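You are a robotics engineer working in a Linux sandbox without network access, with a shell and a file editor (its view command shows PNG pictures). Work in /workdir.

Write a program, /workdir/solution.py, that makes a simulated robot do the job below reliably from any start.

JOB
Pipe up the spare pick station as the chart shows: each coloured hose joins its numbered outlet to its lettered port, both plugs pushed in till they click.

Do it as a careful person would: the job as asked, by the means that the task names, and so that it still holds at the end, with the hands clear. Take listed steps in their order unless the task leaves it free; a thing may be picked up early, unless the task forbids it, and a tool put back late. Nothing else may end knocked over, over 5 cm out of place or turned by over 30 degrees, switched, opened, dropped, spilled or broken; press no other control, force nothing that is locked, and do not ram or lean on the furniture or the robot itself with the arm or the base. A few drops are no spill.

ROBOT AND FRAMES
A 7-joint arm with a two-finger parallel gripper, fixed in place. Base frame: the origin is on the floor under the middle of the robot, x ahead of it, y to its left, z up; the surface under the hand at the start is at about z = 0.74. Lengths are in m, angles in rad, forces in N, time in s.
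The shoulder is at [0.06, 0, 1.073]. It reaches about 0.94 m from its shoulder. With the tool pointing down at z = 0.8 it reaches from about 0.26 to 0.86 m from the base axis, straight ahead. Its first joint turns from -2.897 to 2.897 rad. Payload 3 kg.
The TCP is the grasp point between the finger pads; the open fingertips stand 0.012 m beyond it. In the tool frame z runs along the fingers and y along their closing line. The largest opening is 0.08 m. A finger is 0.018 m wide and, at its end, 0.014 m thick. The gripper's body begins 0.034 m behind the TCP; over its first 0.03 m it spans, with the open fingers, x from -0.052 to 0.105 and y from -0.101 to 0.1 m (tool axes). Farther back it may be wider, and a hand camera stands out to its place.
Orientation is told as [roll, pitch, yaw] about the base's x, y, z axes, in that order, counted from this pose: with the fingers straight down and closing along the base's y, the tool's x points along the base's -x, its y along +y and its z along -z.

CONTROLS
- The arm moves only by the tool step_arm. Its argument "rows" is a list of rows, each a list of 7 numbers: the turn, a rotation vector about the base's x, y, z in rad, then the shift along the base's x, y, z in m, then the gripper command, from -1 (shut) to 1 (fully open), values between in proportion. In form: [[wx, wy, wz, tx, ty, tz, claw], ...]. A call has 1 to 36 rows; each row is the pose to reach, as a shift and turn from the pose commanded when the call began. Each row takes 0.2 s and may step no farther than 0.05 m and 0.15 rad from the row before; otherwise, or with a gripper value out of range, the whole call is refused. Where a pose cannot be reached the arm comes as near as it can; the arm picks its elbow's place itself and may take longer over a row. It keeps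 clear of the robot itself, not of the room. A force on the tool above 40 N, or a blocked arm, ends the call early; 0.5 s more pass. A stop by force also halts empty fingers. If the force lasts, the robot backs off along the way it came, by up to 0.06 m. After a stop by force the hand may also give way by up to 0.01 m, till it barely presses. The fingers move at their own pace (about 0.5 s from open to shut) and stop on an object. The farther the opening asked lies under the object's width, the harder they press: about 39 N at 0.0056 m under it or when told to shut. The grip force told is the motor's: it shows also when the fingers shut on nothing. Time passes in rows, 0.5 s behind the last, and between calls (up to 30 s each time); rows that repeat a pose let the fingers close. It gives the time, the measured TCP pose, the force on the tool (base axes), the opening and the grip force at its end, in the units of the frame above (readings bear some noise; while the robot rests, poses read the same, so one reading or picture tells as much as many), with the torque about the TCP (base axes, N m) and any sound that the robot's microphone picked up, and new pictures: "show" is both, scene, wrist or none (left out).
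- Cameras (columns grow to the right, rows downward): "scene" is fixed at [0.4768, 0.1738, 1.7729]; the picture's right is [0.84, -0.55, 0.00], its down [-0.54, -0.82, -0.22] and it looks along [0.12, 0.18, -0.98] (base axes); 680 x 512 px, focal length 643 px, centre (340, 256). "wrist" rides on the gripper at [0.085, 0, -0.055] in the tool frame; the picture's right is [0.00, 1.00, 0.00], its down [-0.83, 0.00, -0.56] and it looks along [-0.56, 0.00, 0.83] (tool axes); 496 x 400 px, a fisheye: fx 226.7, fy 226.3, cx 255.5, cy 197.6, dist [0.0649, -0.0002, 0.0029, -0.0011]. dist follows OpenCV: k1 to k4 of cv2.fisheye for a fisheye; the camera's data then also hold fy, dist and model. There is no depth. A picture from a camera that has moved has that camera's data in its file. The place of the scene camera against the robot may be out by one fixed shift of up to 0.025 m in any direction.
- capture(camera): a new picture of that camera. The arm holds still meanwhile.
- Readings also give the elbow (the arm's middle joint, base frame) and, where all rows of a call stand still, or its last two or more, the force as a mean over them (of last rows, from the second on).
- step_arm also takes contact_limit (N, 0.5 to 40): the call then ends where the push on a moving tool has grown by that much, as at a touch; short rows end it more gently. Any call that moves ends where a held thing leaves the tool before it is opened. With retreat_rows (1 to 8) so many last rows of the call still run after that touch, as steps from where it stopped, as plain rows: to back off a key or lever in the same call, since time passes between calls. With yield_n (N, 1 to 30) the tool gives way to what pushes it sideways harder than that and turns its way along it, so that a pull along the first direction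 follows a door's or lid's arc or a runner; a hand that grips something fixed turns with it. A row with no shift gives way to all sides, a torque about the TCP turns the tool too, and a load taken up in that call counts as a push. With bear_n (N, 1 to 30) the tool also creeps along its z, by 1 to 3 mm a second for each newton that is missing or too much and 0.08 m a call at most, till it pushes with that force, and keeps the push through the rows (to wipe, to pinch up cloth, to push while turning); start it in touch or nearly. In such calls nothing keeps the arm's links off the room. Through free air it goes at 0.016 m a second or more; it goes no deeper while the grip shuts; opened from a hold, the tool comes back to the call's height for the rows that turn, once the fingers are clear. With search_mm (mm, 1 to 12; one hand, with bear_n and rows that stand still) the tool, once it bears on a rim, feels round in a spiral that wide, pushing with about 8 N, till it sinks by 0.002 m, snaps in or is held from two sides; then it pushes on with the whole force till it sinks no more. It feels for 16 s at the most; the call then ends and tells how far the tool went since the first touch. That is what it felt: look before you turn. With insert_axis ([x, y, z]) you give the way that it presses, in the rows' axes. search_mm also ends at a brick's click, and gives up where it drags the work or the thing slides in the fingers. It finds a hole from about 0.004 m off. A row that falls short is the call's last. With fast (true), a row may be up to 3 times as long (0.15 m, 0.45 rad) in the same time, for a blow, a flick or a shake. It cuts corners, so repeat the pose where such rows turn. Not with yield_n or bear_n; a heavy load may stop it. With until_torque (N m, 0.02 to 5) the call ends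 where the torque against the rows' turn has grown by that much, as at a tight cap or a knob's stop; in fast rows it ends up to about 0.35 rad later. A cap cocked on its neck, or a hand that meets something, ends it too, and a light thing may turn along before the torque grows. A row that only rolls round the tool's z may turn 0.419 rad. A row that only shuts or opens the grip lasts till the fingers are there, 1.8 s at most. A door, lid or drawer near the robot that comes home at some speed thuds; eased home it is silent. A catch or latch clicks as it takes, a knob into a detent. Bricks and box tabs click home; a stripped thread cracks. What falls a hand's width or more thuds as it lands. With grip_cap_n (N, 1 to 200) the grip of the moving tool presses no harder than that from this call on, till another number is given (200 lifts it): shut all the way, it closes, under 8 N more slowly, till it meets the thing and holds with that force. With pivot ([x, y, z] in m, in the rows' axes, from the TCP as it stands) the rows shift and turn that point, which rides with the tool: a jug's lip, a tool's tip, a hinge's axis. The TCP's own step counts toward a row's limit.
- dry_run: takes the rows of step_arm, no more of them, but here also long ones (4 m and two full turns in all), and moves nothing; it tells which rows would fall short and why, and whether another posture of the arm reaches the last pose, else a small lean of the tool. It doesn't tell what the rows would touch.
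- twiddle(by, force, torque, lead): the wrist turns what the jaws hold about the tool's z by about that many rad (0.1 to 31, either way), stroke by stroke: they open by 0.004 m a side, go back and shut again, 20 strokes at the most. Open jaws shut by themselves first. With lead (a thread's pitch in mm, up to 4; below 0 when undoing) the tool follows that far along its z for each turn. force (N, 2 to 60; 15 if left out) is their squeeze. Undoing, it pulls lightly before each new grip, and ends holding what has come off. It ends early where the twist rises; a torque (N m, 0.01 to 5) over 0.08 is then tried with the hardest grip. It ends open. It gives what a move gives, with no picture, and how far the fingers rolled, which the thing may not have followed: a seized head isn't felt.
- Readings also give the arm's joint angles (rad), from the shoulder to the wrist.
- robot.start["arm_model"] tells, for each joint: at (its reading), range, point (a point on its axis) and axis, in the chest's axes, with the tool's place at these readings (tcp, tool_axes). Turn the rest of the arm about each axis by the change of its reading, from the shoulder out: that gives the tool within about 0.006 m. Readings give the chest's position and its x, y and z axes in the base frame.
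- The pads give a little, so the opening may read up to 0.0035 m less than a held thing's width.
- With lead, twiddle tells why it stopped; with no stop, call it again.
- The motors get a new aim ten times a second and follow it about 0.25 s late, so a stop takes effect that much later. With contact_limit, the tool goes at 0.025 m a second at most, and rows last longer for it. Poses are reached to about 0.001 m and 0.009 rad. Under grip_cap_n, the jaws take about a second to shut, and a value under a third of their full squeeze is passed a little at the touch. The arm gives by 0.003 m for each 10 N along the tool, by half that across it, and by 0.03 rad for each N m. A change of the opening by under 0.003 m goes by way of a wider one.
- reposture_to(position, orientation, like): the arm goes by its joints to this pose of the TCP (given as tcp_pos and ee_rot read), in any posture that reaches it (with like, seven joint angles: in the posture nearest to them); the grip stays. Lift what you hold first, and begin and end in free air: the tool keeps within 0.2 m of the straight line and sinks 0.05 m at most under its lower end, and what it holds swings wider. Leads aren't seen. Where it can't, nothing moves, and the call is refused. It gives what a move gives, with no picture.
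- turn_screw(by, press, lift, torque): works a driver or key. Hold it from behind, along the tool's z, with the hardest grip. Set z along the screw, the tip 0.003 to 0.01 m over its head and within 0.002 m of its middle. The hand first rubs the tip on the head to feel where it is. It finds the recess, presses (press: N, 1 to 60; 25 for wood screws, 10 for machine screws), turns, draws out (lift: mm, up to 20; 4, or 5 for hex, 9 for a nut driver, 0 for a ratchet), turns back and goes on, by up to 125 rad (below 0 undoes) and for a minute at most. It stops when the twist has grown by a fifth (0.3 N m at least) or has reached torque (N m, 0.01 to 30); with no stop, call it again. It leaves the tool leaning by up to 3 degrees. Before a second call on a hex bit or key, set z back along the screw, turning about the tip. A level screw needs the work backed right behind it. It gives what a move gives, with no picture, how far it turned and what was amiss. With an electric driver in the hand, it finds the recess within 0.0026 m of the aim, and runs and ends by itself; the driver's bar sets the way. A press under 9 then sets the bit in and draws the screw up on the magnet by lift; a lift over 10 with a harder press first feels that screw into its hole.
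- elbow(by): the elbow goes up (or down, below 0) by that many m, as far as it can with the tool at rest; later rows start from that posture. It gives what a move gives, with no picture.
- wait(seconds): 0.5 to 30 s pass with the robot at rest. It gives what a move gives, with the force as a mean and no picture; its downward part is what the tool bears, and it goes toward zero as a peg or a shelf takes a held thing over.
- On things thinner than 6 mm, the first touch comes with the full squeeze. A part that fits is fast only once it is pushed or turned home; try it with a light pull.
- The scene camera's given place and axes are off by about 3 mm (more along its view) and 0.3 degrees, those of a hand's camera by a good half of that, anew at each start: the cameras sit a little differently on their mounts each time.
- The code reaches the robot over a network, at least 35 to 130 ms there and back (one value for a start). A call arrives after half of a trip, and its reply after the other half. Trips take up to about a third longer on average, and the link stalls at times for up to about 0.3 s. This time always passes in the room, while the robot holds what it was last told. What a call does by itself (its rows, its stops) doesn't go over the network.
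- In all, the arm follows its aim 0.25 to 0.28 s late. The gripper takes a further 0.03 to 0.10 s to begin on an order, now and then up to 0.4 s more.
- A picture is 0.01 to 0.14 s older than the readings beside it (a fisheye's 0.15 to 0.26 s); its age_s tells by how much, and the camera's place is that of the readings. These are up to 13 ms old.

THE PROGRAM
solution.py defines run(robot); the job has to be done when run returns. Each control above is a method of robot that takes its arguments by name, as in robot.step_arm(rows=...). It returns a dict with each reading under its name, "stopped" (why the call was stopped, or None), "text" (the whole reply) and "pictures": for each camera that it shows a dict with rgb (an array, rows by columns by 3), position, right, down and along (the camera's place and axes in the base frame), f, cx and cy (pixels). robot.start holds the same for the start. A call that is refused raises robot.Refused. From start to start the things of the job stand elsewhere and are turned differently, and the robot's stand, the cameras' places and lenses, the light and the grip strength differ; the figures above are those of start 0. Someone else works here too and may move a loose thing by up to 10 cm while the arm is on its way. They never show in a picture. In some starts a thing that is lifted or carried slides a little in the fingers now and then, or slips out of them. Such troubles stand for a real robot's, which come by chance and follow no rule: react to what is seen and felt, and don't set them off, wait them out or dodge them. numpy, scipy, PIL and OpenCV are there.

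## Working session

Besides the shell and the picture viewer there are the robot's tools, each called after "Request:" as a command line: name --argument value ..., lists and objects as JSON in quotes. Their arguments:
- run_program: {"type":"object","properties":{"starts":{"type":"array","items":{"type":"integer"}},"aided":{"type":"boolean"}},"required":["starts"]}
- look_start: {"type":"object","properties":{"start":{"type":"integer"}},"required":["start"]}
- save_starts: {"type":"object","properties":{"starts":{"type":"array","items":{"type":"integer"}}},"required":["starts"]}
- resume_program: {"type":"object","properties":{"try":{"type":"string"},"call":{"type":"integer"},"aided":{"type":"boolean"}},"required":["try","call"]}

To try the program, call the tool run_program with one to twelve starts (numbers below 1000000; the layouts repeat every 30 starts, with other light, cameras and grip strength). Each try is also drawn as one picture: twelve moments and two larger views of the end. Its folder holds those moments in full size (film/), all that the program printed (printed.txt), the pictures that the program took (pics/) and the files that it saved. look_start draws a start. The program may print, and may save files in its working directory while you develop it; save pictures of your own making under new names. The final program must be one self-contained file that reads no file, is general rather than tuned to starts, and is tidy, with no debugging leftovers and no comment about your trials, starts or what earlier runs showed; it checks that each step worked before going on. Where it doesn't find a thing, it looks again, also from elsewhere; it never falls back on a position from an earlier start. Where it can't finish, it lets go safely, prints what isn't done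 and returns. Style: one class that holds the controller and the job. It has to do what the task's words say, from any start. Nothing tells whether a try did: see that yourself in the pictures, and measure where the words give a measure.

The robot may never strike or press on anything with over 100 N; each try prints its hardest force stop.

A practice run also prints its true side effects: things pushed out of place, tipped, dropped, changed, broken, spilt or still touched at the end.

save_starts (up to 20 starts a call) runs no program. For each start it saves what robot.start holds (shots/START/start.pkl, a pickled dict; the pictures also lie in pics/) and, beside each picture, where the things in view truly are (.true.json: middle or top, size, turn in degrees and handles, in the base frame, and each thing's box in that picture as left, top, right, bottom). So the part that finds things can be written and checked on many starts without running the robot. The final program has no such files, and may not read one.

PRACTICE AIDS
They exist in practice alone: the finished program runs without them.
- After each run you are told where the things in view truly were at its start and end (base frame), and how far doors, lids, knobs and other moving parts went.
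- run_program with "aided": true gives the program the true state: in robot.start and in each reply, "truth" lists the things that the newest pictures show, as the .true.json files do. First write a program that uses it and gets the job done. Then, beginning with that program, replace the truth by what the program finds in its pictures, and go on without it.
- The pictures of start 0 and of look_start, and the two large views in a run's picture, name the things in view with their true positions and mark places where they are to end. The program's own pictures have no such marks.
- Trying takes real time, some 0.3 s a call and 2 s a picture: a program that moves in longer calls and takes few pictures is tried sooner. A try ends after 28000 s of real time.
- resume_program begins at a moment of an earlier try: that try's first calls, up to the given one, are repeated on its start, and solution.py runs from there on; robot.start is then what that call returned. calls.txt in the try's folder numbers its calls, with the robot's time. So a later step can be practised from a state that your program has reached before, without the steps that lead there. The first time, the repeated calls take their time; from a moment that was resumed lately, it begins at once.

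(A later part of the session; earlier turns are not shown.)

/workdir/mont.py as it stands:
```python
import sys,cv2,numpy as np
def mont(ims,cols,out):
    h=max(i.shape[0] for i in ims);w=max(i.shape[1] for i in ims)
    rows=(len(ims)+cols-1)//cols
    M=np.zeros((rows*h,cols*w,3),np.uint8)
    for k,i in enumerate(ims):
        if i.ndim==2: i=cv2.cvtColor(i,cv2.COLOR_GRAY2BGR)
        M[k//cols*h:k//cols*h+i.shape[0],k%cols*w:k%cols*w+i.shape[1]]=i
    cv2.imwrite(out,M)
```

View /workdir/v/a.png

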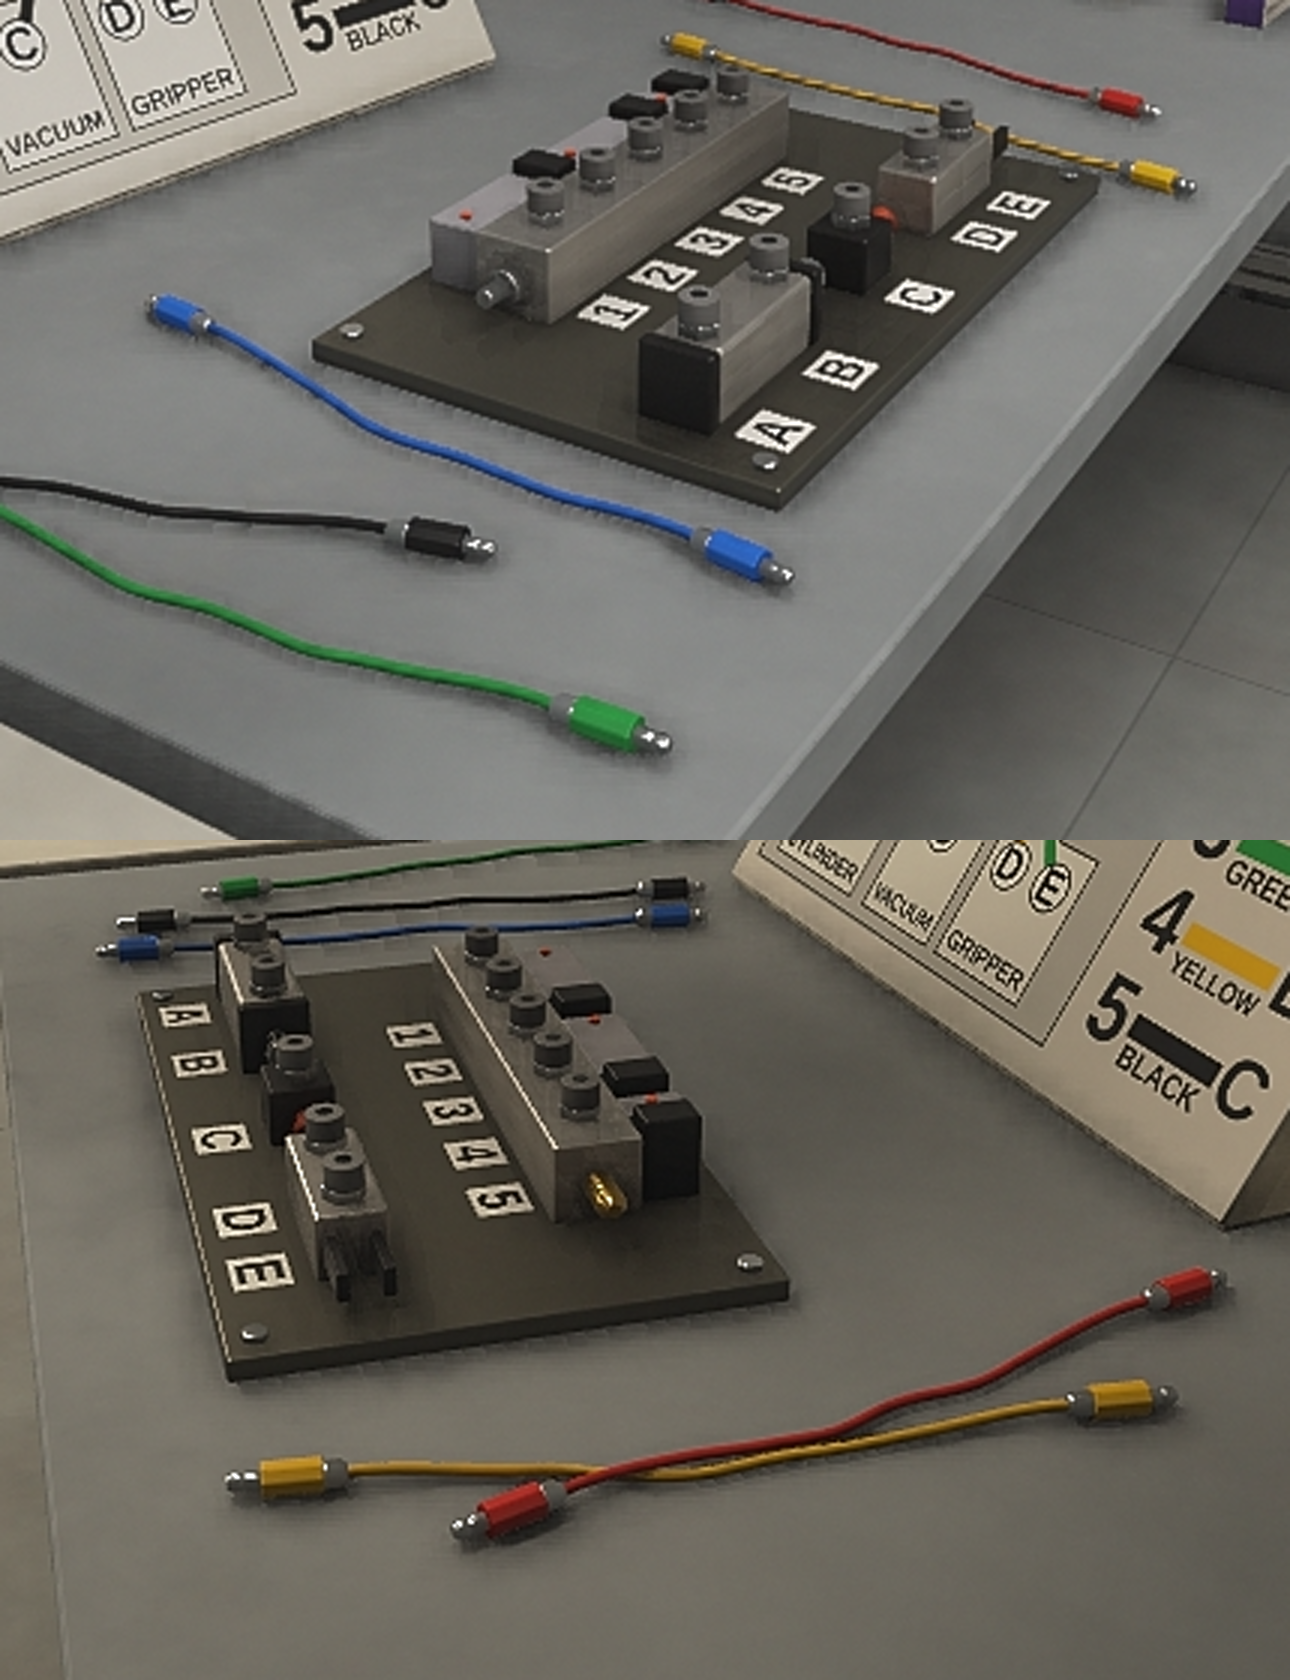

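```bash
cd /workdir; cat > lib0.py <<'E'
import numpy as np, cv2, pickle, os
from scipy.spatial.transform import Rotation as Rot
np.set_printoptions(precision=4,suppress=True,linewidth=200)
R0=np.diag([-1.,1,-1])
def rv(v): return Rot.from_rotvec(v).as_matrix()
def Rz(a): return rv([0,0,a])
def Ry(a): return rv([0,a,0])
def unit(v): v=np.asarray(v,float); return v/np.linalg.norm(v)
def ori(yaw,tilt):
    "tilt>0: fingers point toward heading yaw (camera low side);"
    return Rz(yaw)@Ry(-tilt)@R0
class Arm:
    def __init__(s,robot):
        s.r=robot; s.last=robot.start; s.claw=1.0; s.log=[]
    @property
    def p(s): return np.array(s.last['tcp_pos'])
    @property
    def R(s): return Rot.from_euler('xyz',s.last['ee_rot']).as_matrix()@R0
    def step(s,rows,**k):
        s.last=s.r.step_arm(rows=[[float(x) for x in r] for r in rows],**k)
        if s.last['stopped']: print('STOP',s.last['text'])
        return s.last
    def move(s,p,R=None,claw=None,v=0.045,w=0.14,hold=0,**k):
        if claw is not None: s.claw=claw
        if R is None: R=s.R
        while True:
            d=np.array(p)-s.p; r=Rot.from_matrix(R@s.R.T).as_rotvec()
            n=max(1,int(np.ceil(max(np.linalg.norm(d)/v,np.linalg.norm(r)/w))))
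            m=min(n,36-hold)
            rows=[[*(r*i/n),*(d*i/n),s.claw] for i in range(1,m+1)]
            rows+=[rows[-1]]*hold
            o=s.step(rows,**k)
            if m==n or o['stopped']: return o
    def grip(s,claw,n=3,**k):
        s.claw=claw; return s.step([[0,0,0,0,0,0,claw]]*n,**k)
    def snap(s,cam,tag=''):
        o=s.r.capture(camera=cam); pic=dict(o['pictures'][cam]); pic['p']=s.p; pic['R']=s.R; pic['tag']=tag; pic['cam']=cam; pic['truth']=o.get('truth')
        s.log.append(pic); return pic
    def save(s,name): pickle.dump(s.log,open(name,'wb'))
    def st(s,t=''):
        o=s.last; print(t,o['time_s'],o['tcp_pos'],o['ee_rot'],'F',o['ft_force'],'T',o['torque'],'w',o['gripper_width'],o['grasp_force'],'q',o['joint angles'])
E
cat > solution.py <<'E'
import sys; sys.path.insert(0,'/workdir')
from lib0 import *
def run(robot):
    print(os.getcwd())
    a=Arm(robot)
    sc=robot.start['pictures']['scene']
    # side view of the hand
    P=np.array([0.2,0.46,0.96])
    d=P-sc['position']; yaw=np.arctan2(d[1],d[0])
    print(yaw)
    a.move(P,ori(yaw+np.pi/2,0)); a.st(); a.snap('scene','side')
    a.grip(-0.7); a.st(); print(a.last['text']); a.snap('scene','side shut'); a.snap('wrist','shut')
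    a.move(P,ori(yaw,0)); a.st(); a.snap('scene','back')
    a.grip(1)
    c=np.array([0.55,0.32,0.78]); u=unit([1,1,0])
    for h,t,y in [(0.25,-0.3,0.78),(0.15,-0.5,0.78),(0.15,-0.5,0.0),(0.15,-0.5,1.5),(0.15,0,0.78)]:
        R=ori(y,t); along=R@np.array([-0.56,0,0.83]); cam=c-along*(h+0.06)
        p=cam-R@np.array([0.085,0,-0.055])
        a.move(p,R,hold=1); a.st(); a.snap('wrist','plate')
    a.save('log.pkl')
E
```

```text
(no output)
```

Request:
run_program --starts '[27]' --aided true

```text
start 27: the program ran to its end; ended at 21 s after 18 calls; force stops 0; side effects: none; picture: runs/003_start27/film.png
truly, at the start (base frame, m): blue air hose middle [0.399, 0.486, 0.743]; blue hose plug middle [0.513, 0.57, 0.746], turned -52.0 degrees; blue hose plug middle [0.291, 0.394, 0.746], turned -52.0 degrees; red air hose middle [0.767, 0.157, 0.743]; red hose plug middle [0.88, 0.242, 0.746], turned -55.0 degrees; red hose plug middle [0.648, 0.08, 0.746], turned -55.0 degrees; green air hose middle [0.306, 0.566, 0.743]; green hose plug middle [0.404, 0.668, 0.746], turned -42.0 degrees; green hose plug middle [0.216, 0.457, 0.746], turned -42.0 degrees; yellow air hose middle [0.672, 0.189, 0.743]; yellow hose plug middle [0.783, 0.277, 0.746], turned -54.0 degrees; yellow hose plug middle [0.555, 0.109, 0.746], turned -54.0 degrees; black air hose middle [0.393, 0.614, 0.743]; black hose plug middle [0.47, 0.733, 0.746], turned -31.0 degrees; black hose plug middle [0.324, 0.49, 0.746], turned -31.0 degrees; folded teal t-shirt middle [0.115, 0.818, 0.788], turned -45.0 degrees
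truly, at the end (base frame, m): blue air hose middle [0.399, 0.486, 0.743]; blue hose plug middle [0.513, 0.57, 0.746], turned -52.0 degrees; blue hose plug middle [0.291, 0.394, 0.746], turned -52.0 degrees; red air hose middle [0.767, 0.157, 0.743]; red hose plug middle [0.88, 0.242, 0.746], turned -55.0 degrees; red hose plug middle [0.648, 0.08, 0.746], turned -55.0 degrees; green air hose middle [0.306, 0.566, 0.743]; green hose plug middle [0.404, 0.668, 0.746], turned -42.0 degrees; green hose plug middle [0.216, 0.457, 0.746], turned -42.0 degrees; yellow air hose middle [0.672, 0.189, 0.743]; yellow hose plug middle [0.783, 0.277, 0.746], turned -54.0 degrees; yellow hose plug middle [0.555, 0.109, 0.746], turned -54.0 degrees; black air hose middle [0.393, 0.614, 0.743]; black hose plug middle [0.47, 0.733, 0.746], turned -31.0 degrees; black hose plug middle [0.324, 0.49, 0.746], turned -31.0 degrees; piping chart middle [0.747, 0.612, 0.873], turned -55.0 degrees
/workdir/runs/003_start27
-0.22737994014373636
 2.8 [0.2016, 0.4605, 0.9596] [0.004, 0.002, 1.344] F [0.5, 0.6, 0.5] T [-0.02, 0.01, 0.01] w 0.0801 0.0 q [1.262, -0.033, 0.01, 2.424, 0.005, 0.752, -0.075]
 4.4 [0.2016, 0.4605, 0.9594] [0.004, 0.002, 1.344] F [0.1, -0.5, -0.4] T [0.01, 0.02, 0.0] w 0.0113 0.0 q [1.26, -0.031, 0.01, 2.424, 0.005, 0.752, -0.077]
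time_s: 4.4
tcp_pos: [0.2016, 0.4605, 0.9594]
ee_rot: [0.004, 0.002, 1.344]
ft_force: [0.1, -0.5, -0.4]
mean force: [0.06, -0.06, 0.11]
torque: [0.01, 0.02, 0.0]
gripper_width: 0.0113
grasp_force: 0.0
joint angles: [1.26, -0.031, 0.01, 2.424, 0.005, 0.752, -0.077]
elbow: [0.0816, 0.0696, 1.3908]
joints allow a turn about the tool's z of: [2.094, -3.491]
chest position: [-0.0, -0.0001, 1.0729]
chest axes: [[1.0, 0.0, 0.0], [0.0, 1.0, 0.0], [0.0, 0.0, 1.0]]
 7.5 [0.1989, 0.4587, 0.9622] [-0.005, -0.005, -0.234] F [0.1, -0.2, -0.2] T [-0.07, 0.02, 0.04] w 0.0113 0.1 q [1.19, -0.044, 0.087, 2.428, -0.002, 0.761, 1.513]
 11.8 [0.5338, 0.3029, 1.0003] [0.005, 0.304, 0.785] F [-0.7, 0.8, 0.0] T [-0.01, 0.01, -0.03] w 0.0797 0.0 q [0.873, 0.298, -0.316, 1.833, 0.03, 1.321, -0.239]
 13.2 [0.5683, 0.3399, 0.8987] [-0.002, 0.502, 0.782] F [-0.5, -0.7, 0.6] T [0.02, 0.0, 0.02] w 0.0797 0.0 q [0.817, 0.712, -0.262, 1.456, 0.068, 1.489, -0.234]
 15.2 [0.5788, 0.319, 0.8995] [0.002, 0.492, 0.0] F [-0.3, -0.4, 0.0] T [0.02, 0.02, -0.02] w 0.0797 0.0 q [0.752, 0.672, -0.342, 1.541, 0.415, 1.443, 0.278]
 18.3 [0.5511, 0.3485, 0.9001] [-0.005, 0.503, 1.499] F [-0.8, -0.1, -0.8] T [0.02, 0.02, 0.02] w 0.0797 0.0 q [0.918, 0.578, -0.232, 1.696, -0.244, 1.244, -0.679]
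 20.6 [0.527, 0.2973, 0.9004] [0.003, 0.0, 0.773] F [0.3, -0.1, 0.2] T [-0.01, -0.03, -0.04] w 0.0797 0.0 q [0.817, 0.272, -0.25, 2.204, 0.113, 0.677, -0.286]
```

```bash
cd /workdir; ls -R runs/003_start27 | head -50; cat runs/003_start27/calls.txt | head -20; python3 -c "
from mont import *
import pickle
L=pickle.load(open('runs/003_start27/log.pkl','rb'))
ims=[cv2.cvtColor(p['rgb'],cv2.COLOR_RGB2BGR) for p in L]
mont([ims[1],ims[3]],2,'v/a.png')
mont([cv2.resize(i,None,fx=1.3,fy=1.3,interpolation=cv2.INTER_CUBIC) for i in [ims[2]]+ims[4:]],3,'v/b.png')
"
```

```text
runs/003_start27:
calls.txt
film
film.png
log.pkl
pics
printed.txt
solution.py

runs/003_start27/film:
00_0s.png
01_3s.png
02_3s.png
03_4s.png
04_4s.png
05_8s.png
06_8s.png
07_13s.png
08_13s.png
09_18s.png
10_18s.png
11_21s.png

runs/003_start27/pics:
000_scene.json
000_scene.png
000_wrist.json
000_wrist.png
002_scene.json
002_scene.png
004_scene.json
004_scene.png
005_wrist.json
005_wrist.png
007_scene.json
007_scene.png
010_wrist.json
010_wrist.png
013_wrist.json
013_wrist.png
015_wrist.json
015_wrist.png
018_wrist.json
018_wrist.png
020_wrist.json
020_wrist.png
1 2.8 s step_arm
2 2.8 s capture
3 4.4 s step_arm
4 4.4 s capture
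5 4.5 s capture
6 7.5 s step_arm
7 7.5 s capture
8 9.1 s step_arm
9 11.8 s step_arm
10 11.9 s capture
11 13.2 s step_arm
12 13.3 s capture
13 15.2 s step_arm
14 15.3 s capture
15 18.3 s step_arm
16 18.4 s capture
17 20.6 s step_arm
18 20.6 s capture
```

View /workdir/v/a.png

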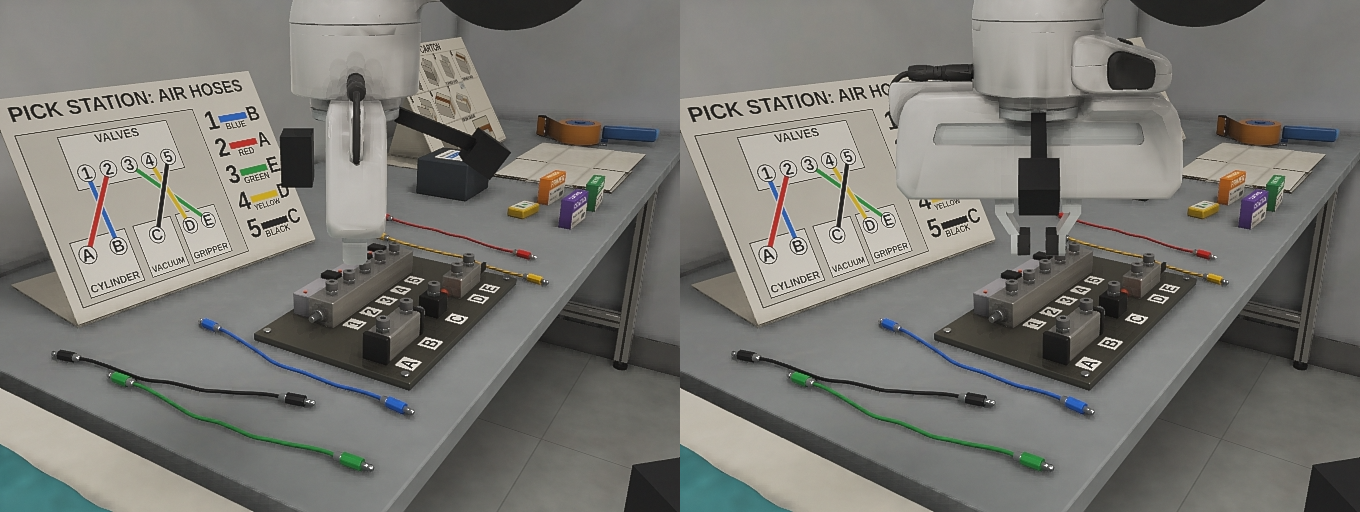

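View /workdir/v/b.png

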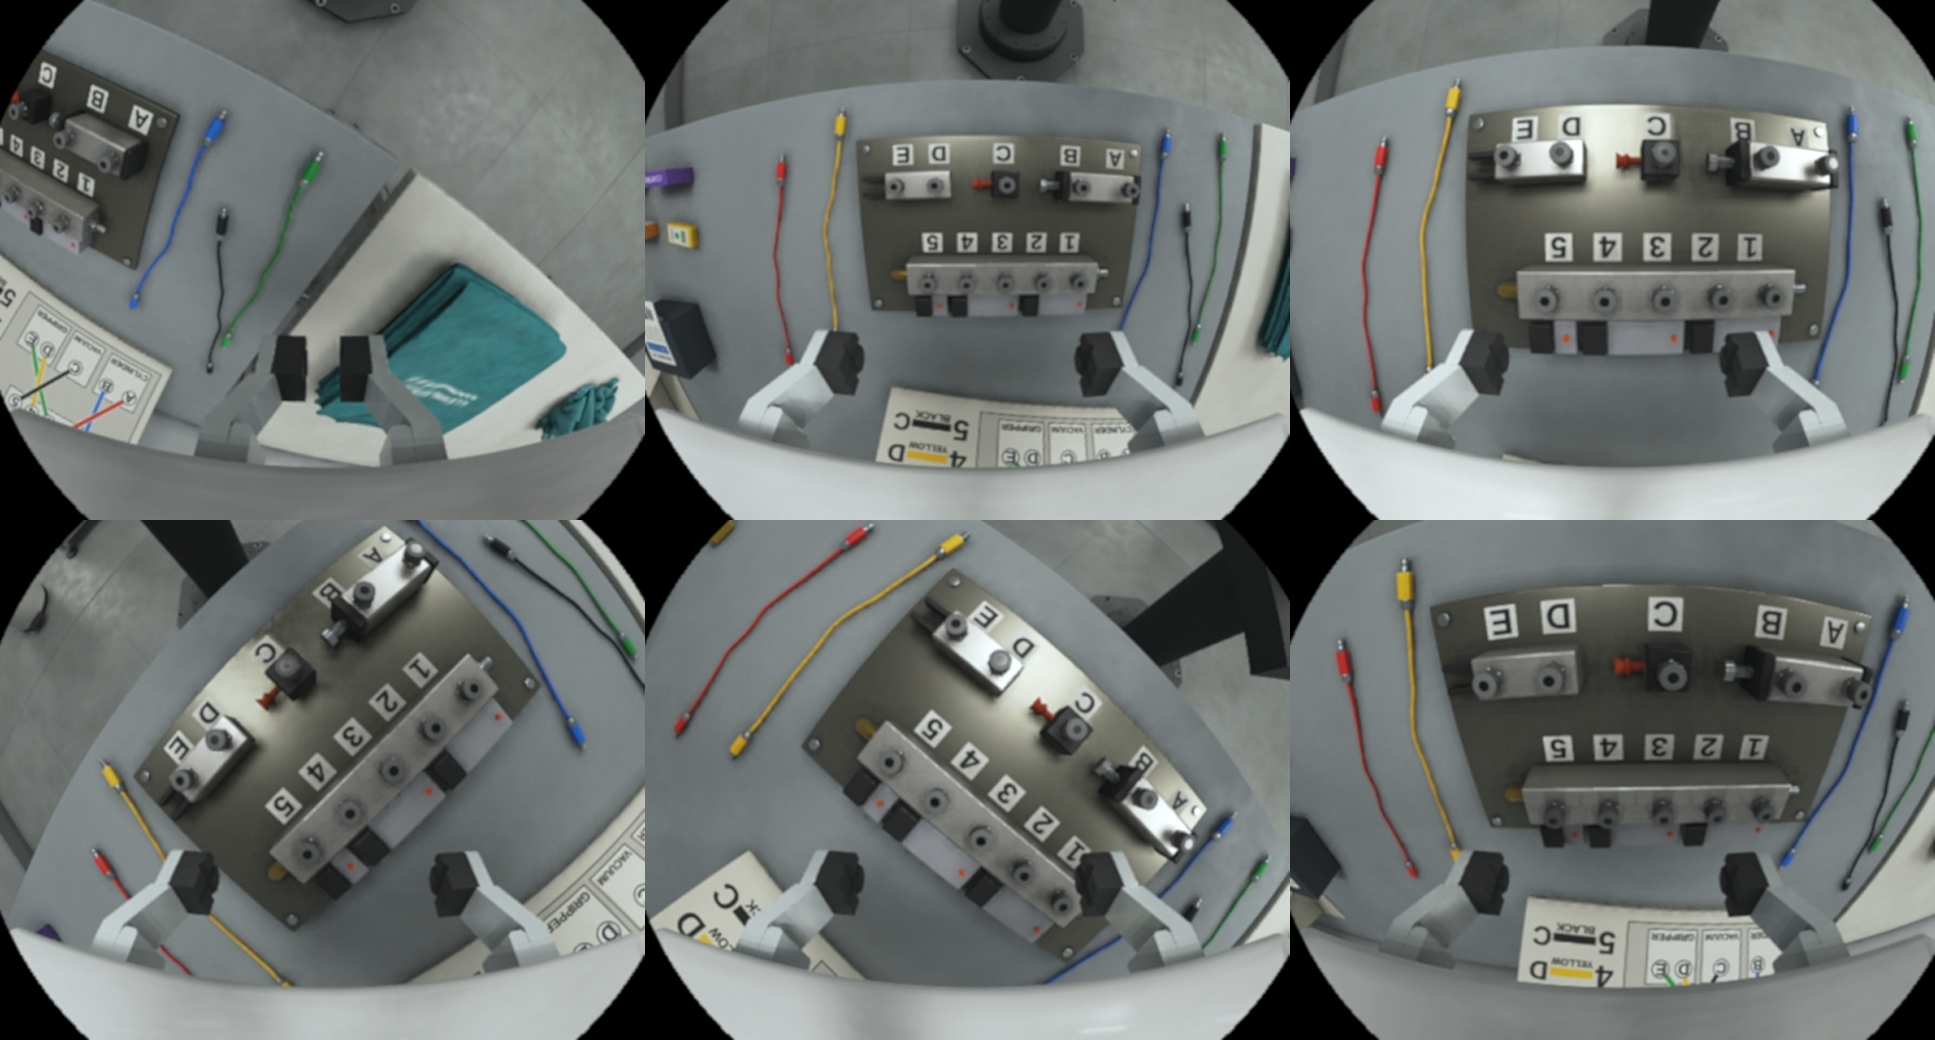

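```bash
cd /workdir; cat > cam.py <<'E'
import numpy as np, cv2, pickle
np.set_printoptions(precision=4,suppress=True,linewidth=200)
def axes(p): 
    M=np.array([p['right'],p['down'],p['along']],float); u,_,v=np.linalg.svd(M); return u@v
def proj(p,X):
    c=(np.asarray(X,float)-p['position'])@axes(p).T
    if p.get('model')=='fisheye':
        r=np.hypot(c[...,0],c[...,1]); t=np.arctan2(r,c[...,2]); k=p['dist']
        td=t*(1+k[0]*t**2+k[1]*t**4+k[2]*t**6+k[3]*t**8); s=td/np.maximum(r,1e-9)
        return np.stack([p['cx']+p['f']*c[...,0]*s,p['cy']+p['fy']*c[...,1]*s],-1)
    return np.stack([p['cx']+p['f']*c[...,0]/c[...,2],p['cy']+p['f']*c[...,1]/c[...,2]],-1)
def rays(p,uv):
    uv=np.asarray(uv,float); x=(uv[...,0]-p['cx'])/p['f']; y=(uv[...,1]-p['cy'])/p.get('fy',p['f'])
    if p.get('model')=='fisheye':
        td=np.hypot(x,y); t=td.copy(); k=p['dist']
        for _ in range(12): t=td/(1+k[0]*t**2+k[1]*t**4+k[2]*t**6+k[3]*t**8)
        s=np.sin(t)/np.maximum(td,1e-9); d=np.stack([x*s,y*s,np.cos(t)],-1)
    else:
        d=np.stack([x,y,np.ones_like(x)],-1); d/=np.linalg.norm(d,axis=-1,keepdims=True)
    return d@axes(p)
def plane_view(p,o,ex,ey,xr,yr,res):
    xs=np.arange(xr[0],xr[1],res); ys=np.arange(yr[0],yr[1],res)
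    X=o+xs[None,:,None]*ex+ys[:,None,None]*ey
    uv=proj(p,X).astype(np.float32)
    return cv2.remap(cv2.cvtColor(p['rgb'],cv2.COLOR_RGB2BGR),uv[...,0],uv[...,1],cv2.INTER_CUBIC)
def grid(im,xr,yr,res,step=0.01):
    im=im.copy(); o=im.copy()
    for x in np.arange(np.ceil(xr[0]/step)*step,xr[1],step):
        c=int(round((x-xr[0])/res)); cv2.line(o,(c,0),(c,im.shape[0]),(0,255,255),1)
    for y in np.arange(np.ceil(yr[0]/step)*step,yr[1],step):
        c=int(round((y-yr[0])/res)); cv2.line(o,(0,c),(im.shape[1],c),(0,255,255),1)
    im=cv2.addWeighted(im,0.75,o,0.25,0)
    for x in np.arange(np.ceil(xr[0]/step/2)*step*2,xr[1],step*2): cv2.putText(im,'%d'%round(x*1000),(int((x-xr[0])/res)-10,12),0,0.4,(0,0,255),1)
    for y in np.arange(np.ceil(yr[0]/step/2)*step*2,yr[1],step*2): cv2.putText(im,'%d'%round(y*1000),(0,int((y-yr[0])/res)+4),0,0.4,(0,0,255),1)
    return im
E
python3 -c "
from mont import *
from cam import *
L=pickle.load(open('runs/003_start27/log.pkl','rb'))
p=L[1]; R=p['R']; xr=(-0.08,0.13); yr=(-0.17,0.04); res=0.0003
a=grid(plane_view(p,p['p'],R[:,0],R[:,2],xr,yr,res),xr,yr,res)
p=L[3]; R=p['R']; xr=(-0.12,0.12)
b=grid(plane_view(p,p['p'],R[:,1],R[:,2],xr,yr,res),xr,yr,res)
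mont([a,b],2,'v/a.png')
"
```

```text
(no output)
```

View /workdir/v/a.png

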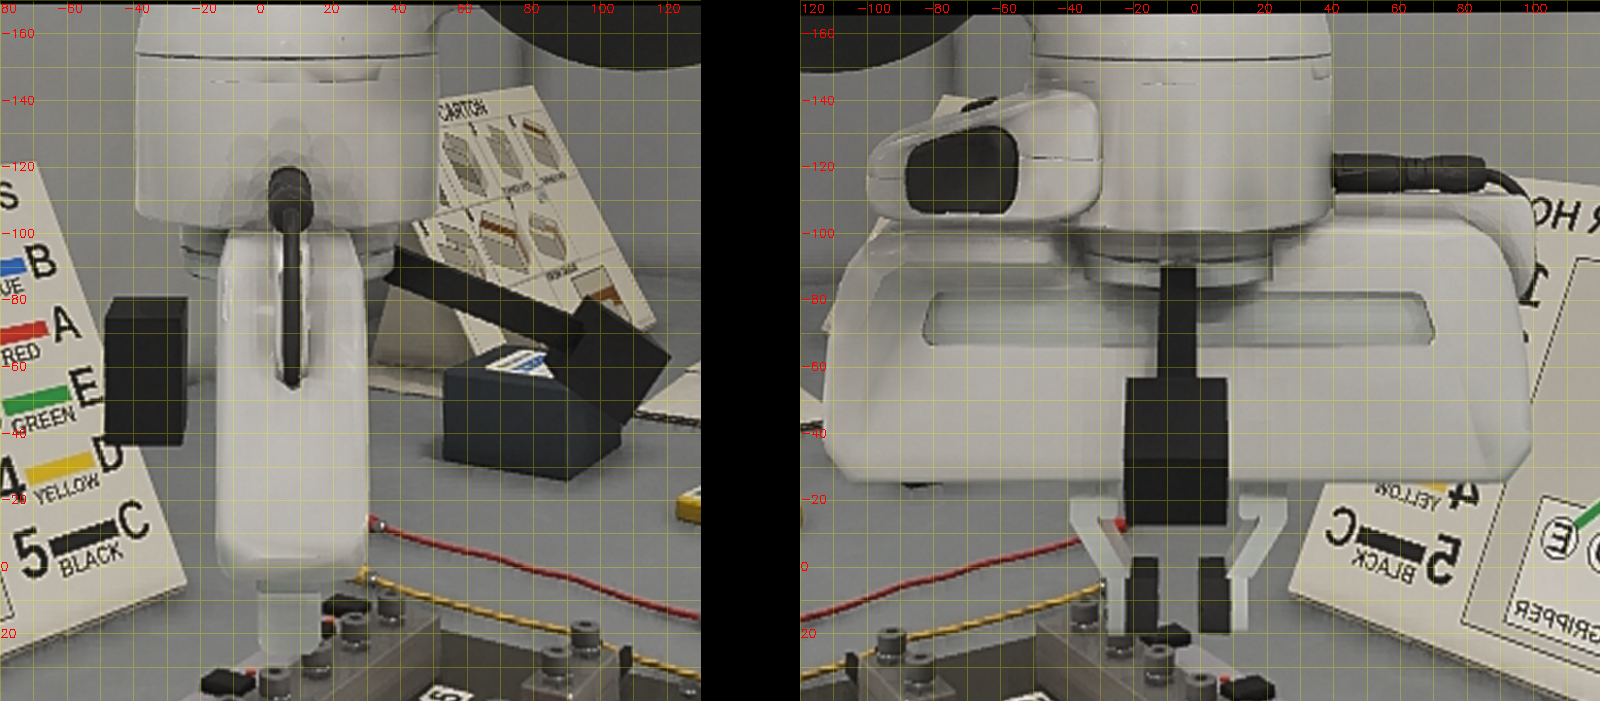

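```bash
cd /workdir; python3 -c "
from mont import *
from cam import *
L=pickle.load(open('runs/003_start27/log.pkl','rb'))
ims=[]
xr=(-0.16,0.16); yr=(-0.12,0.12); res=0.0004
ex=np.array([1,-1,0])/2**.5; ey=np.array([-1,-1,0])/2**.5
for z in (0.748,0.793):
  for k in (5,8):
    ims.append(grid(plane_view(L[k],np.array([0.55,0.32,z]),ex,ey,xr,yr,res),xr,yr,res))
mont(ims,2,'v/a.png')
"
```

```text
(no output)
```

View /workdir/v/a.png

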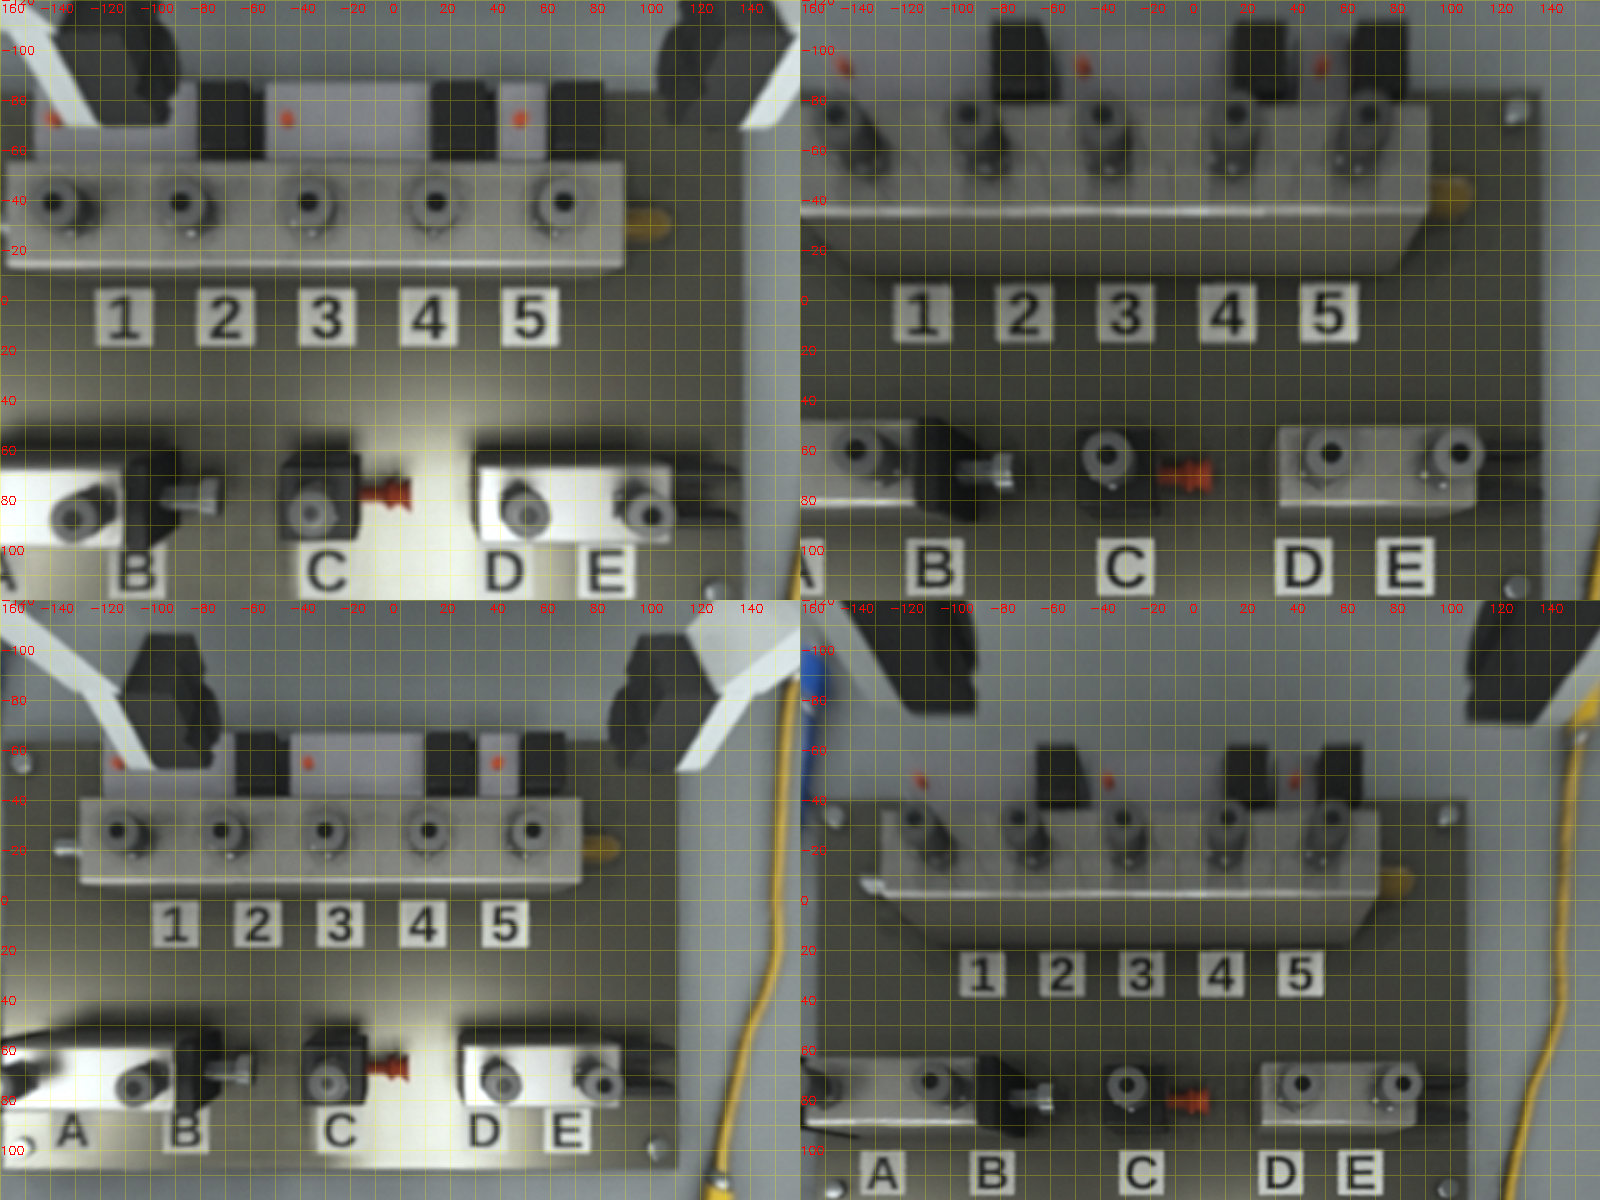

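```bash
cd /workdir; cat > solution.py <<'E'
import sys; sys.path.insert(0,'/workdir')
from lib0 import *
def run(robot):
    a=Arm(robot)
    ex=unit([1,-1,0]); ey=unit([-1,-1,0]); O=np.array([0.55,0.32,0])
    c=np.array([0.291,0.394,0.746]); hd=np.radians(38); ax=-np.array([np.cos(hd),np.sin(hd),0])
    t=np.radians(45)
    R=ori(hd,-t); p=c-ax*0.005; p[2]=0.7565
    a.move(p-R[:,2]*0.08,R,claw=-0.2,hold=1); a.st(); a.snap('wrist'); 
    a.move(p+[0,0,0.006],R,hold=1); a.st(); a.snap('wrist')
    a.move(p-[0,0,0.008],R,contact_limit=3); a.st('touch')
    a.move(a.p+[0,0,0.001],R); a.st()
    a.grip(-1); a.st('grip'); a.snap('wrist'); a.snap('scene')
    a.move(a.p+[0,0,0.05],R,hold=1); a.st(); a.snap('wrist'); a.snap('scene')
    a.move(a.p+[0,0,0.05],ori(hd,t),hold=1); a.st(); a.snap('wrist'); a.snap('scene')
    a.move(a.p+[0,0,0.12],hold=1); a.st(); a.snap('scene')
    a.move(a.p+[0,0,0.10],hold=1); a.st(); a.snap('scene')
    S=O+ex*-0.104+ey*0.073+[0,0,0.795]
    hd=np.radians(45); u=-np.array([np.cos(hd),np.sin(hd),0])
    a.move(S+u*0.0095+[0,0,0.04],ori(hd,t),hold=1); a.st(); a.snap('wrist'); a.snap('scene')
    a.save('log.pkl')
E
```

```text
(no output)
```

Request:
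run_program --starts '[27]' --aided true

```text
start 27: the program ran to its end; ended at 19 s after 22 calls; force stops 1, the hardest at 40 N; side effects: none; picture: runs/004_start27/film.png
truly, at the start (base frame, m): blue air hose middle [0.399, 0.486, 0.743]; blue hose plug middle [0.513, 0.57, 0.746], turned -52.0 degrees; blue hose plug middle [0.291, 0.394, 0.746], turned -52.0 degrees; red air hose middle [0.767, 0.157, 0.743]; red hose plug middle [0.88, 0.242, 0.746], turned -55.0 degrees; red hose plug middle [0.648, 0.08, 0.746], turned -55.0 degrees; green air hose middle [0.306, 0.566, 0.743]; green hose plug middle [0.404, 0.668, 0.746], turned -42.0 degrees; green hose plug middle [0.216, 0.457, 0.746], turned -42.0 degrees; yellow air hose middle [0.672, 0.189, 0.743]; yellow hose plug middle [0.783, 0.277, 0.746], turned -54.0 degrees; yellow hose plug middle [0.555, 0.109, 0.746], turned -54.0 degrees; black air hose middle [0.393, 0.614, 0.743]; black hose plug middle [0.47, 0.733, 0.746], turned -31.0 degrees; black hose plug middle [0.324, 0.49, 0.746], turned -31.0 degrees; folded teal t-shirt middle [0.115, 0.818, 0.788], turned -45.0 degrees
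truly, at the end (base frame, m): blue air hose middle [0.399, 0.486, 0.743]; blue hose plug middle [0.513, 0.57, 0.746], turned -52.0 degrees; blue hose plug middle [0.291, 0.394, 0.746], turned -52.0 degrees; red air hose middle [0.767, 0.157, 0.743]; red hose plug middle [0.88, 0.242, 0.746], turned -55.0 degrees; red hose plug middle [0.648, 0.08, 0.746], turned -55.0 degrees; green air hose middle [0.306, 0.566, 0.743]; green hose plug middle [0.404, 0.668, 0.746], turned -42.0 degrees; green hose plug middle [0.216, 0.457, 0.746], turned -42.0 degrees; yellow air hose middle [0.672, 0.189, 0.743]; yellow hose plug middle [0.783, 0.277, 0.746], turned -54.0 degrees; yellow hose plug middle [0.555, 0.109, 0.746], turned -54.0 degrees; black air hose middle [0.393, 0.614, 0.743]; black hose plug middle [0.47, 0.733, 0.746], turned -31.0 degrees; black hose plug middle [0.324, 0.49, 0.746], turned -31.0 degrees; piping chart middle [0.747, 0.612, 0.873], turned -55.0 degrees
0.1
joint angles: [0.995, 0.702, -0.049, 1.836, 0.229, 1.36, 0.148]
elbow: [0.2084, 0.2224, 1.2649]
joints allow a turn about the tool's z of: [2.443, -4.538]
chest position: [-0.0, -0.0001, 1.0729]
chest axes: [[1.0, 0.0, 0.0], [0.0, 1.0, 0.0], [0.0, 0.0, 1.0]]
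stops so far: 1, the hardest at 40 N
stopped in row 3: the force on the tool passed its limit at 40 N (the readings are from after the stop); the commanded pose is now the measured one
 3.6 [0.3088, 0.4111, 0.7823] [-0.007, 0.766, 0.658] F [0.3, -0.5, 1.1] T [-0.01, -0.01, -0.01] w 0.0316 0.1 q [0.995, 0.702, -0.049, 1.836, 0.229, 1.36, 0.148]
STOP time_s: 4.6
tcp_pos: [0.3086, 0.4113, 0.7823]
ee_rot: [-0.006, 0.763, 0.66]
ft_force: [0.5, 0.0, -0.1]
torque: [-0.03, 0.0, 0.03]
gripper_width: 0.0316
grasp_force: 0.1
joint angles: [0.995, 0.7, -0.047, 1.838, 0.229, 1.354, 0.148]
elbow: [0.2084, 0.2262, 1.263]
joints allow a turn about the tool's z of: [2.443, -4.538]
chest position: [-0.0, -0.0001, 1.0729]
chest axes: [[1.0, 0.0, 0.0], [0.0, 1.0, 0.0], [0.0, 0.0, 1.0]]
stops so far: 1, the hardest at 40 N
stopped in row 1: the force on the tool changed by as much as was asked; the commanded pose now lies on the row's line, as far along as the tool got
touch 4.6 [0.3086, 0.4113, 0.7823] [-0.006, 0.763, 0.66] F [0.5, 0.0, -0.1] T [-0.03, 0.0, 0.03] w 0.0316 0.1 q [0.995, 0.7, -0.047, 1.838, 0.229, 1.354, 0.148]
 5.3 [0.3076, 0.4116, 0.7837] [0.001, 0.791, 0.663] F [0.1, -0.5, 0.6] T [-0.01, -0.09, -0.04] w 0.0316 0.1 q [0.988, 0.714, -0.042, 1.815, 0.232, 1.389, 0.147]
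grip 6.7 [0.3076, 0.4116, 0.7837] [0.001, 0.791, 0.663] F [0.1, -0.2, 0.2] T [-0.02, 0.02, 0.02] w 0.0 20.4 q [0.988, 0.714, -0.044, 1.815, 0.232, 1.389, 0.147]
 8.0 [0.3081, 0.4111, 0.8339] [0.009, 0.785, 0.669] F [0.4, -0.1, 0.5] T [-0.01, 0.02, 0.01] w 0.0 20.5 q [0.981, 0.607, -0.04, 1.845, 0.223, 1.459, 0.161]
 13.4 [0.3078, 0.4112, 0.8836] [0.003, -0.787, 0.658] F [0.5, 0.5, -0.5] T [0.0, -0.01, -0.05] w 0.0 20.5 q [-0.572, 1.157, 1.456, 2.683, -2.344, 1.166, 1.773]
 14.9 [0.3073, 0.4078, 1.0006] [0.003, -0.785, 0.658] F [0.5, 0.6, 0.5] T [0.01, 0.0, 0.02] w 0.0 20.4 q [-0.735, 1.168, 1.822, 2.705, -1.995, 1.201, 1.58]
 16.3 [0.3091, 0.4102, 1.1044] [0.003, -0.785, 0.658] F [0.1, 0.2, 0.5] T [-0.02, 0.01, -0.02] w 0.0 20.7 q [-0.761, 1.194, 2.086, 2.616, -1.726, 1.292, 1.417]
 18.5 [0.4186, 0.3354, 0.8353] [0.002, -0.787, 0.785] F [0.3, 0.4, -0.2] T [0.01, 0.01, -0.03] w 0.0 21.2 q [-0.892, 1.319, 1.237, 2.567, -2.56, 0.808, 1.365]
```

```bash
cd /workdir; head -30 runs/004_start27/printed.txt
```

```text
 2.4 [0.3402, 0.4294, 0.8124] [0.004, 0.787, 0.663] F [0.3, 0.4, 0.4] T [0.0, 0.01, 0.01] w 0.0316 0.1 q [0.976, 0.737, -0.063, 1.677, 0.22, 1.504, 0.145]
STOP time_s: 3.6
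tcp_pos: [0.3088, 0.4111, 0.7823]
ee_rot: [-0.007, 0.766, 0.658]
ft_force: [0.3, -0.5, 1.1]
torque: [-0.01, -0.01, -0.01]
gripper_width: 0.0316
grasp_force: 0.1
joint angles: [0.995, 0.702, -0.049, 1.836, 0.229, 1.36, 0.148]
elbow: [0.2084, 0.2224, 1.2649]
joints allow a turn about the tool's z of: [2.443, -4.538]
chest position: [-0.0, -0.0001, 1.0729]
chest axes: [[1.0, 0.0, 0.0], [0.0, 1.0, 0.0], [0.0, 0.0, 1.0]]
stops so far: 1, the hardest at 40 N
stopped in row 3: the force on the tool passed its limit at 40 N (the readings are from after the stop); the commanded pose is now the measured one
 3.6 [0.3088, 0.4111, 0.7823] [-0.007, 0.766, 0.658] F [0.3, -0.5, 1.1] T [-0.01, -0.01, -0.01] w 0.0316 0.1 q [0.995, 0.702, -0.049, 1.836, 0.229, 1.36, 0.148]
STOP time_s: 4.6
tcp_pos: [0.3086, 0.4113, 0.7823]
ee_rot: [-0.006, 0.763, 0.66]
ft_force: [0.5, 0.0, -0.1]
torque: [-0.03, 0.0, 0.03]
gripper_width: 0.0316
grasp_force: 0.1
joint angles: [0.995, 0.7, -0.047, 1.838, 0.229, 1.354, 0.148]
elbow: [0.2084, 0.2262, 1.263]
joints allow a turn about the tool's z of: [2.443, -4.538]
chest position: [-0.0, -0.0001, 1.0729]
chest axes: [[1.0, 0.0, 0.0], [0.0, 1.0, 0.0], [0.0, 0.0, 1.0]]
stops so far: 1, the hardest at 40 N
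stopped in row 1: the force on the tool changed by as much as was asked; the commanded pose now lies on the row's line, as far along as the tool got
```

View /workdir/runs/004_start27/film.png

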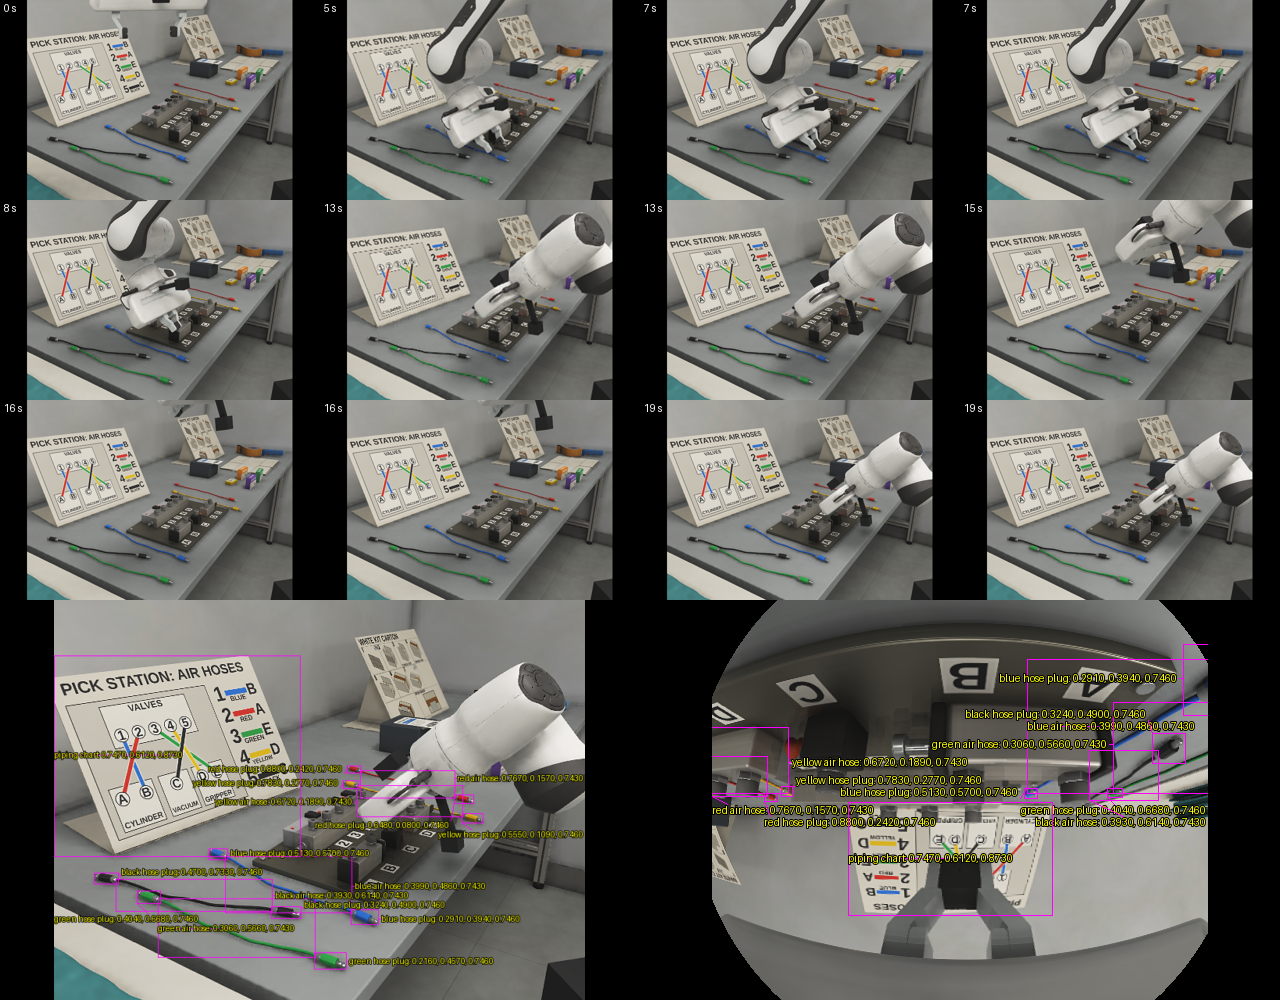

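```bash
cd /workdir; sed -i "s/print('STOP',s.last\['text'\])/print('STOP',s.last['stopped'])/" lib0.py; cat > solution.py <<'E'
import sys; sys.path.insert(0,'/workdir')
from lib0 import *
def run(robot):
    a=Arm(robot)
    T=robot.start['truth']; print(type(T), str(T)[:300])
    if isinstance(T,dict): T=T['things']
    pl=sorted([t for t in T if t['name']=='red hose plug'],key=lambda t:t['centre'][0])[0]
    c=np.array(pl['centre']); hd=np.radians(pl['yaw']+90); ax=-np.array([np.cos(hd),np.sin(hd),0])
    t=np.radians(45)
    R=ori(hd,-t); p=c-ax*0.005; p[2]=0.7565
    a.move(p-R[:,2]*0.08,R,claw=-0.2,hold=1); a.st(); a.snap('wrist'); 
    a.move(p+[0,0,0.008],R,hold=1); a.st(); a.snap('wrist')
    a.move(p-[0,0,0.008],R,contact_limit=3); a.st('touch')
    a.move(a.p+[0,0,0.001],R); a.st()
    a.grip(-1); a.st('grip'); a.snap('wrist'); a.snap('scene')
    a.move(a.p+[0,0,0.05],R,hold=1); a.st(); a.snap('wrist'); a.snap('scene')
    a.move(a.p+[0,0,0.02],ori(hd,0),hold=1); a.st(); a.snap('scene')
    a.move(a.p,ori(hd,t),hold=1); a.st(); a.snap('wrist'); a.snap('scene')
    a.move(a.p+[0,0,0.08],hold=1); a.st(); a.snap('scene')
    a.move(a.p+[0,0,0.08],hold=1); a.st(); a.snap('scene')
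    a.move(a.p+[0,0,0.08],hold=1); a.st(); a.snap('scene')
    robot.wait(seconds=3); a.snap('scene')
    a.move(a.p+[0,0,-0.14],hold=1); a.st(); a.snap('scene')
    a.move(a.p+[0,0,-0.11],hold=1); a.st(); a.snap('scene')
    a.save('log.pkl')
E
```

```text
(no output)
```

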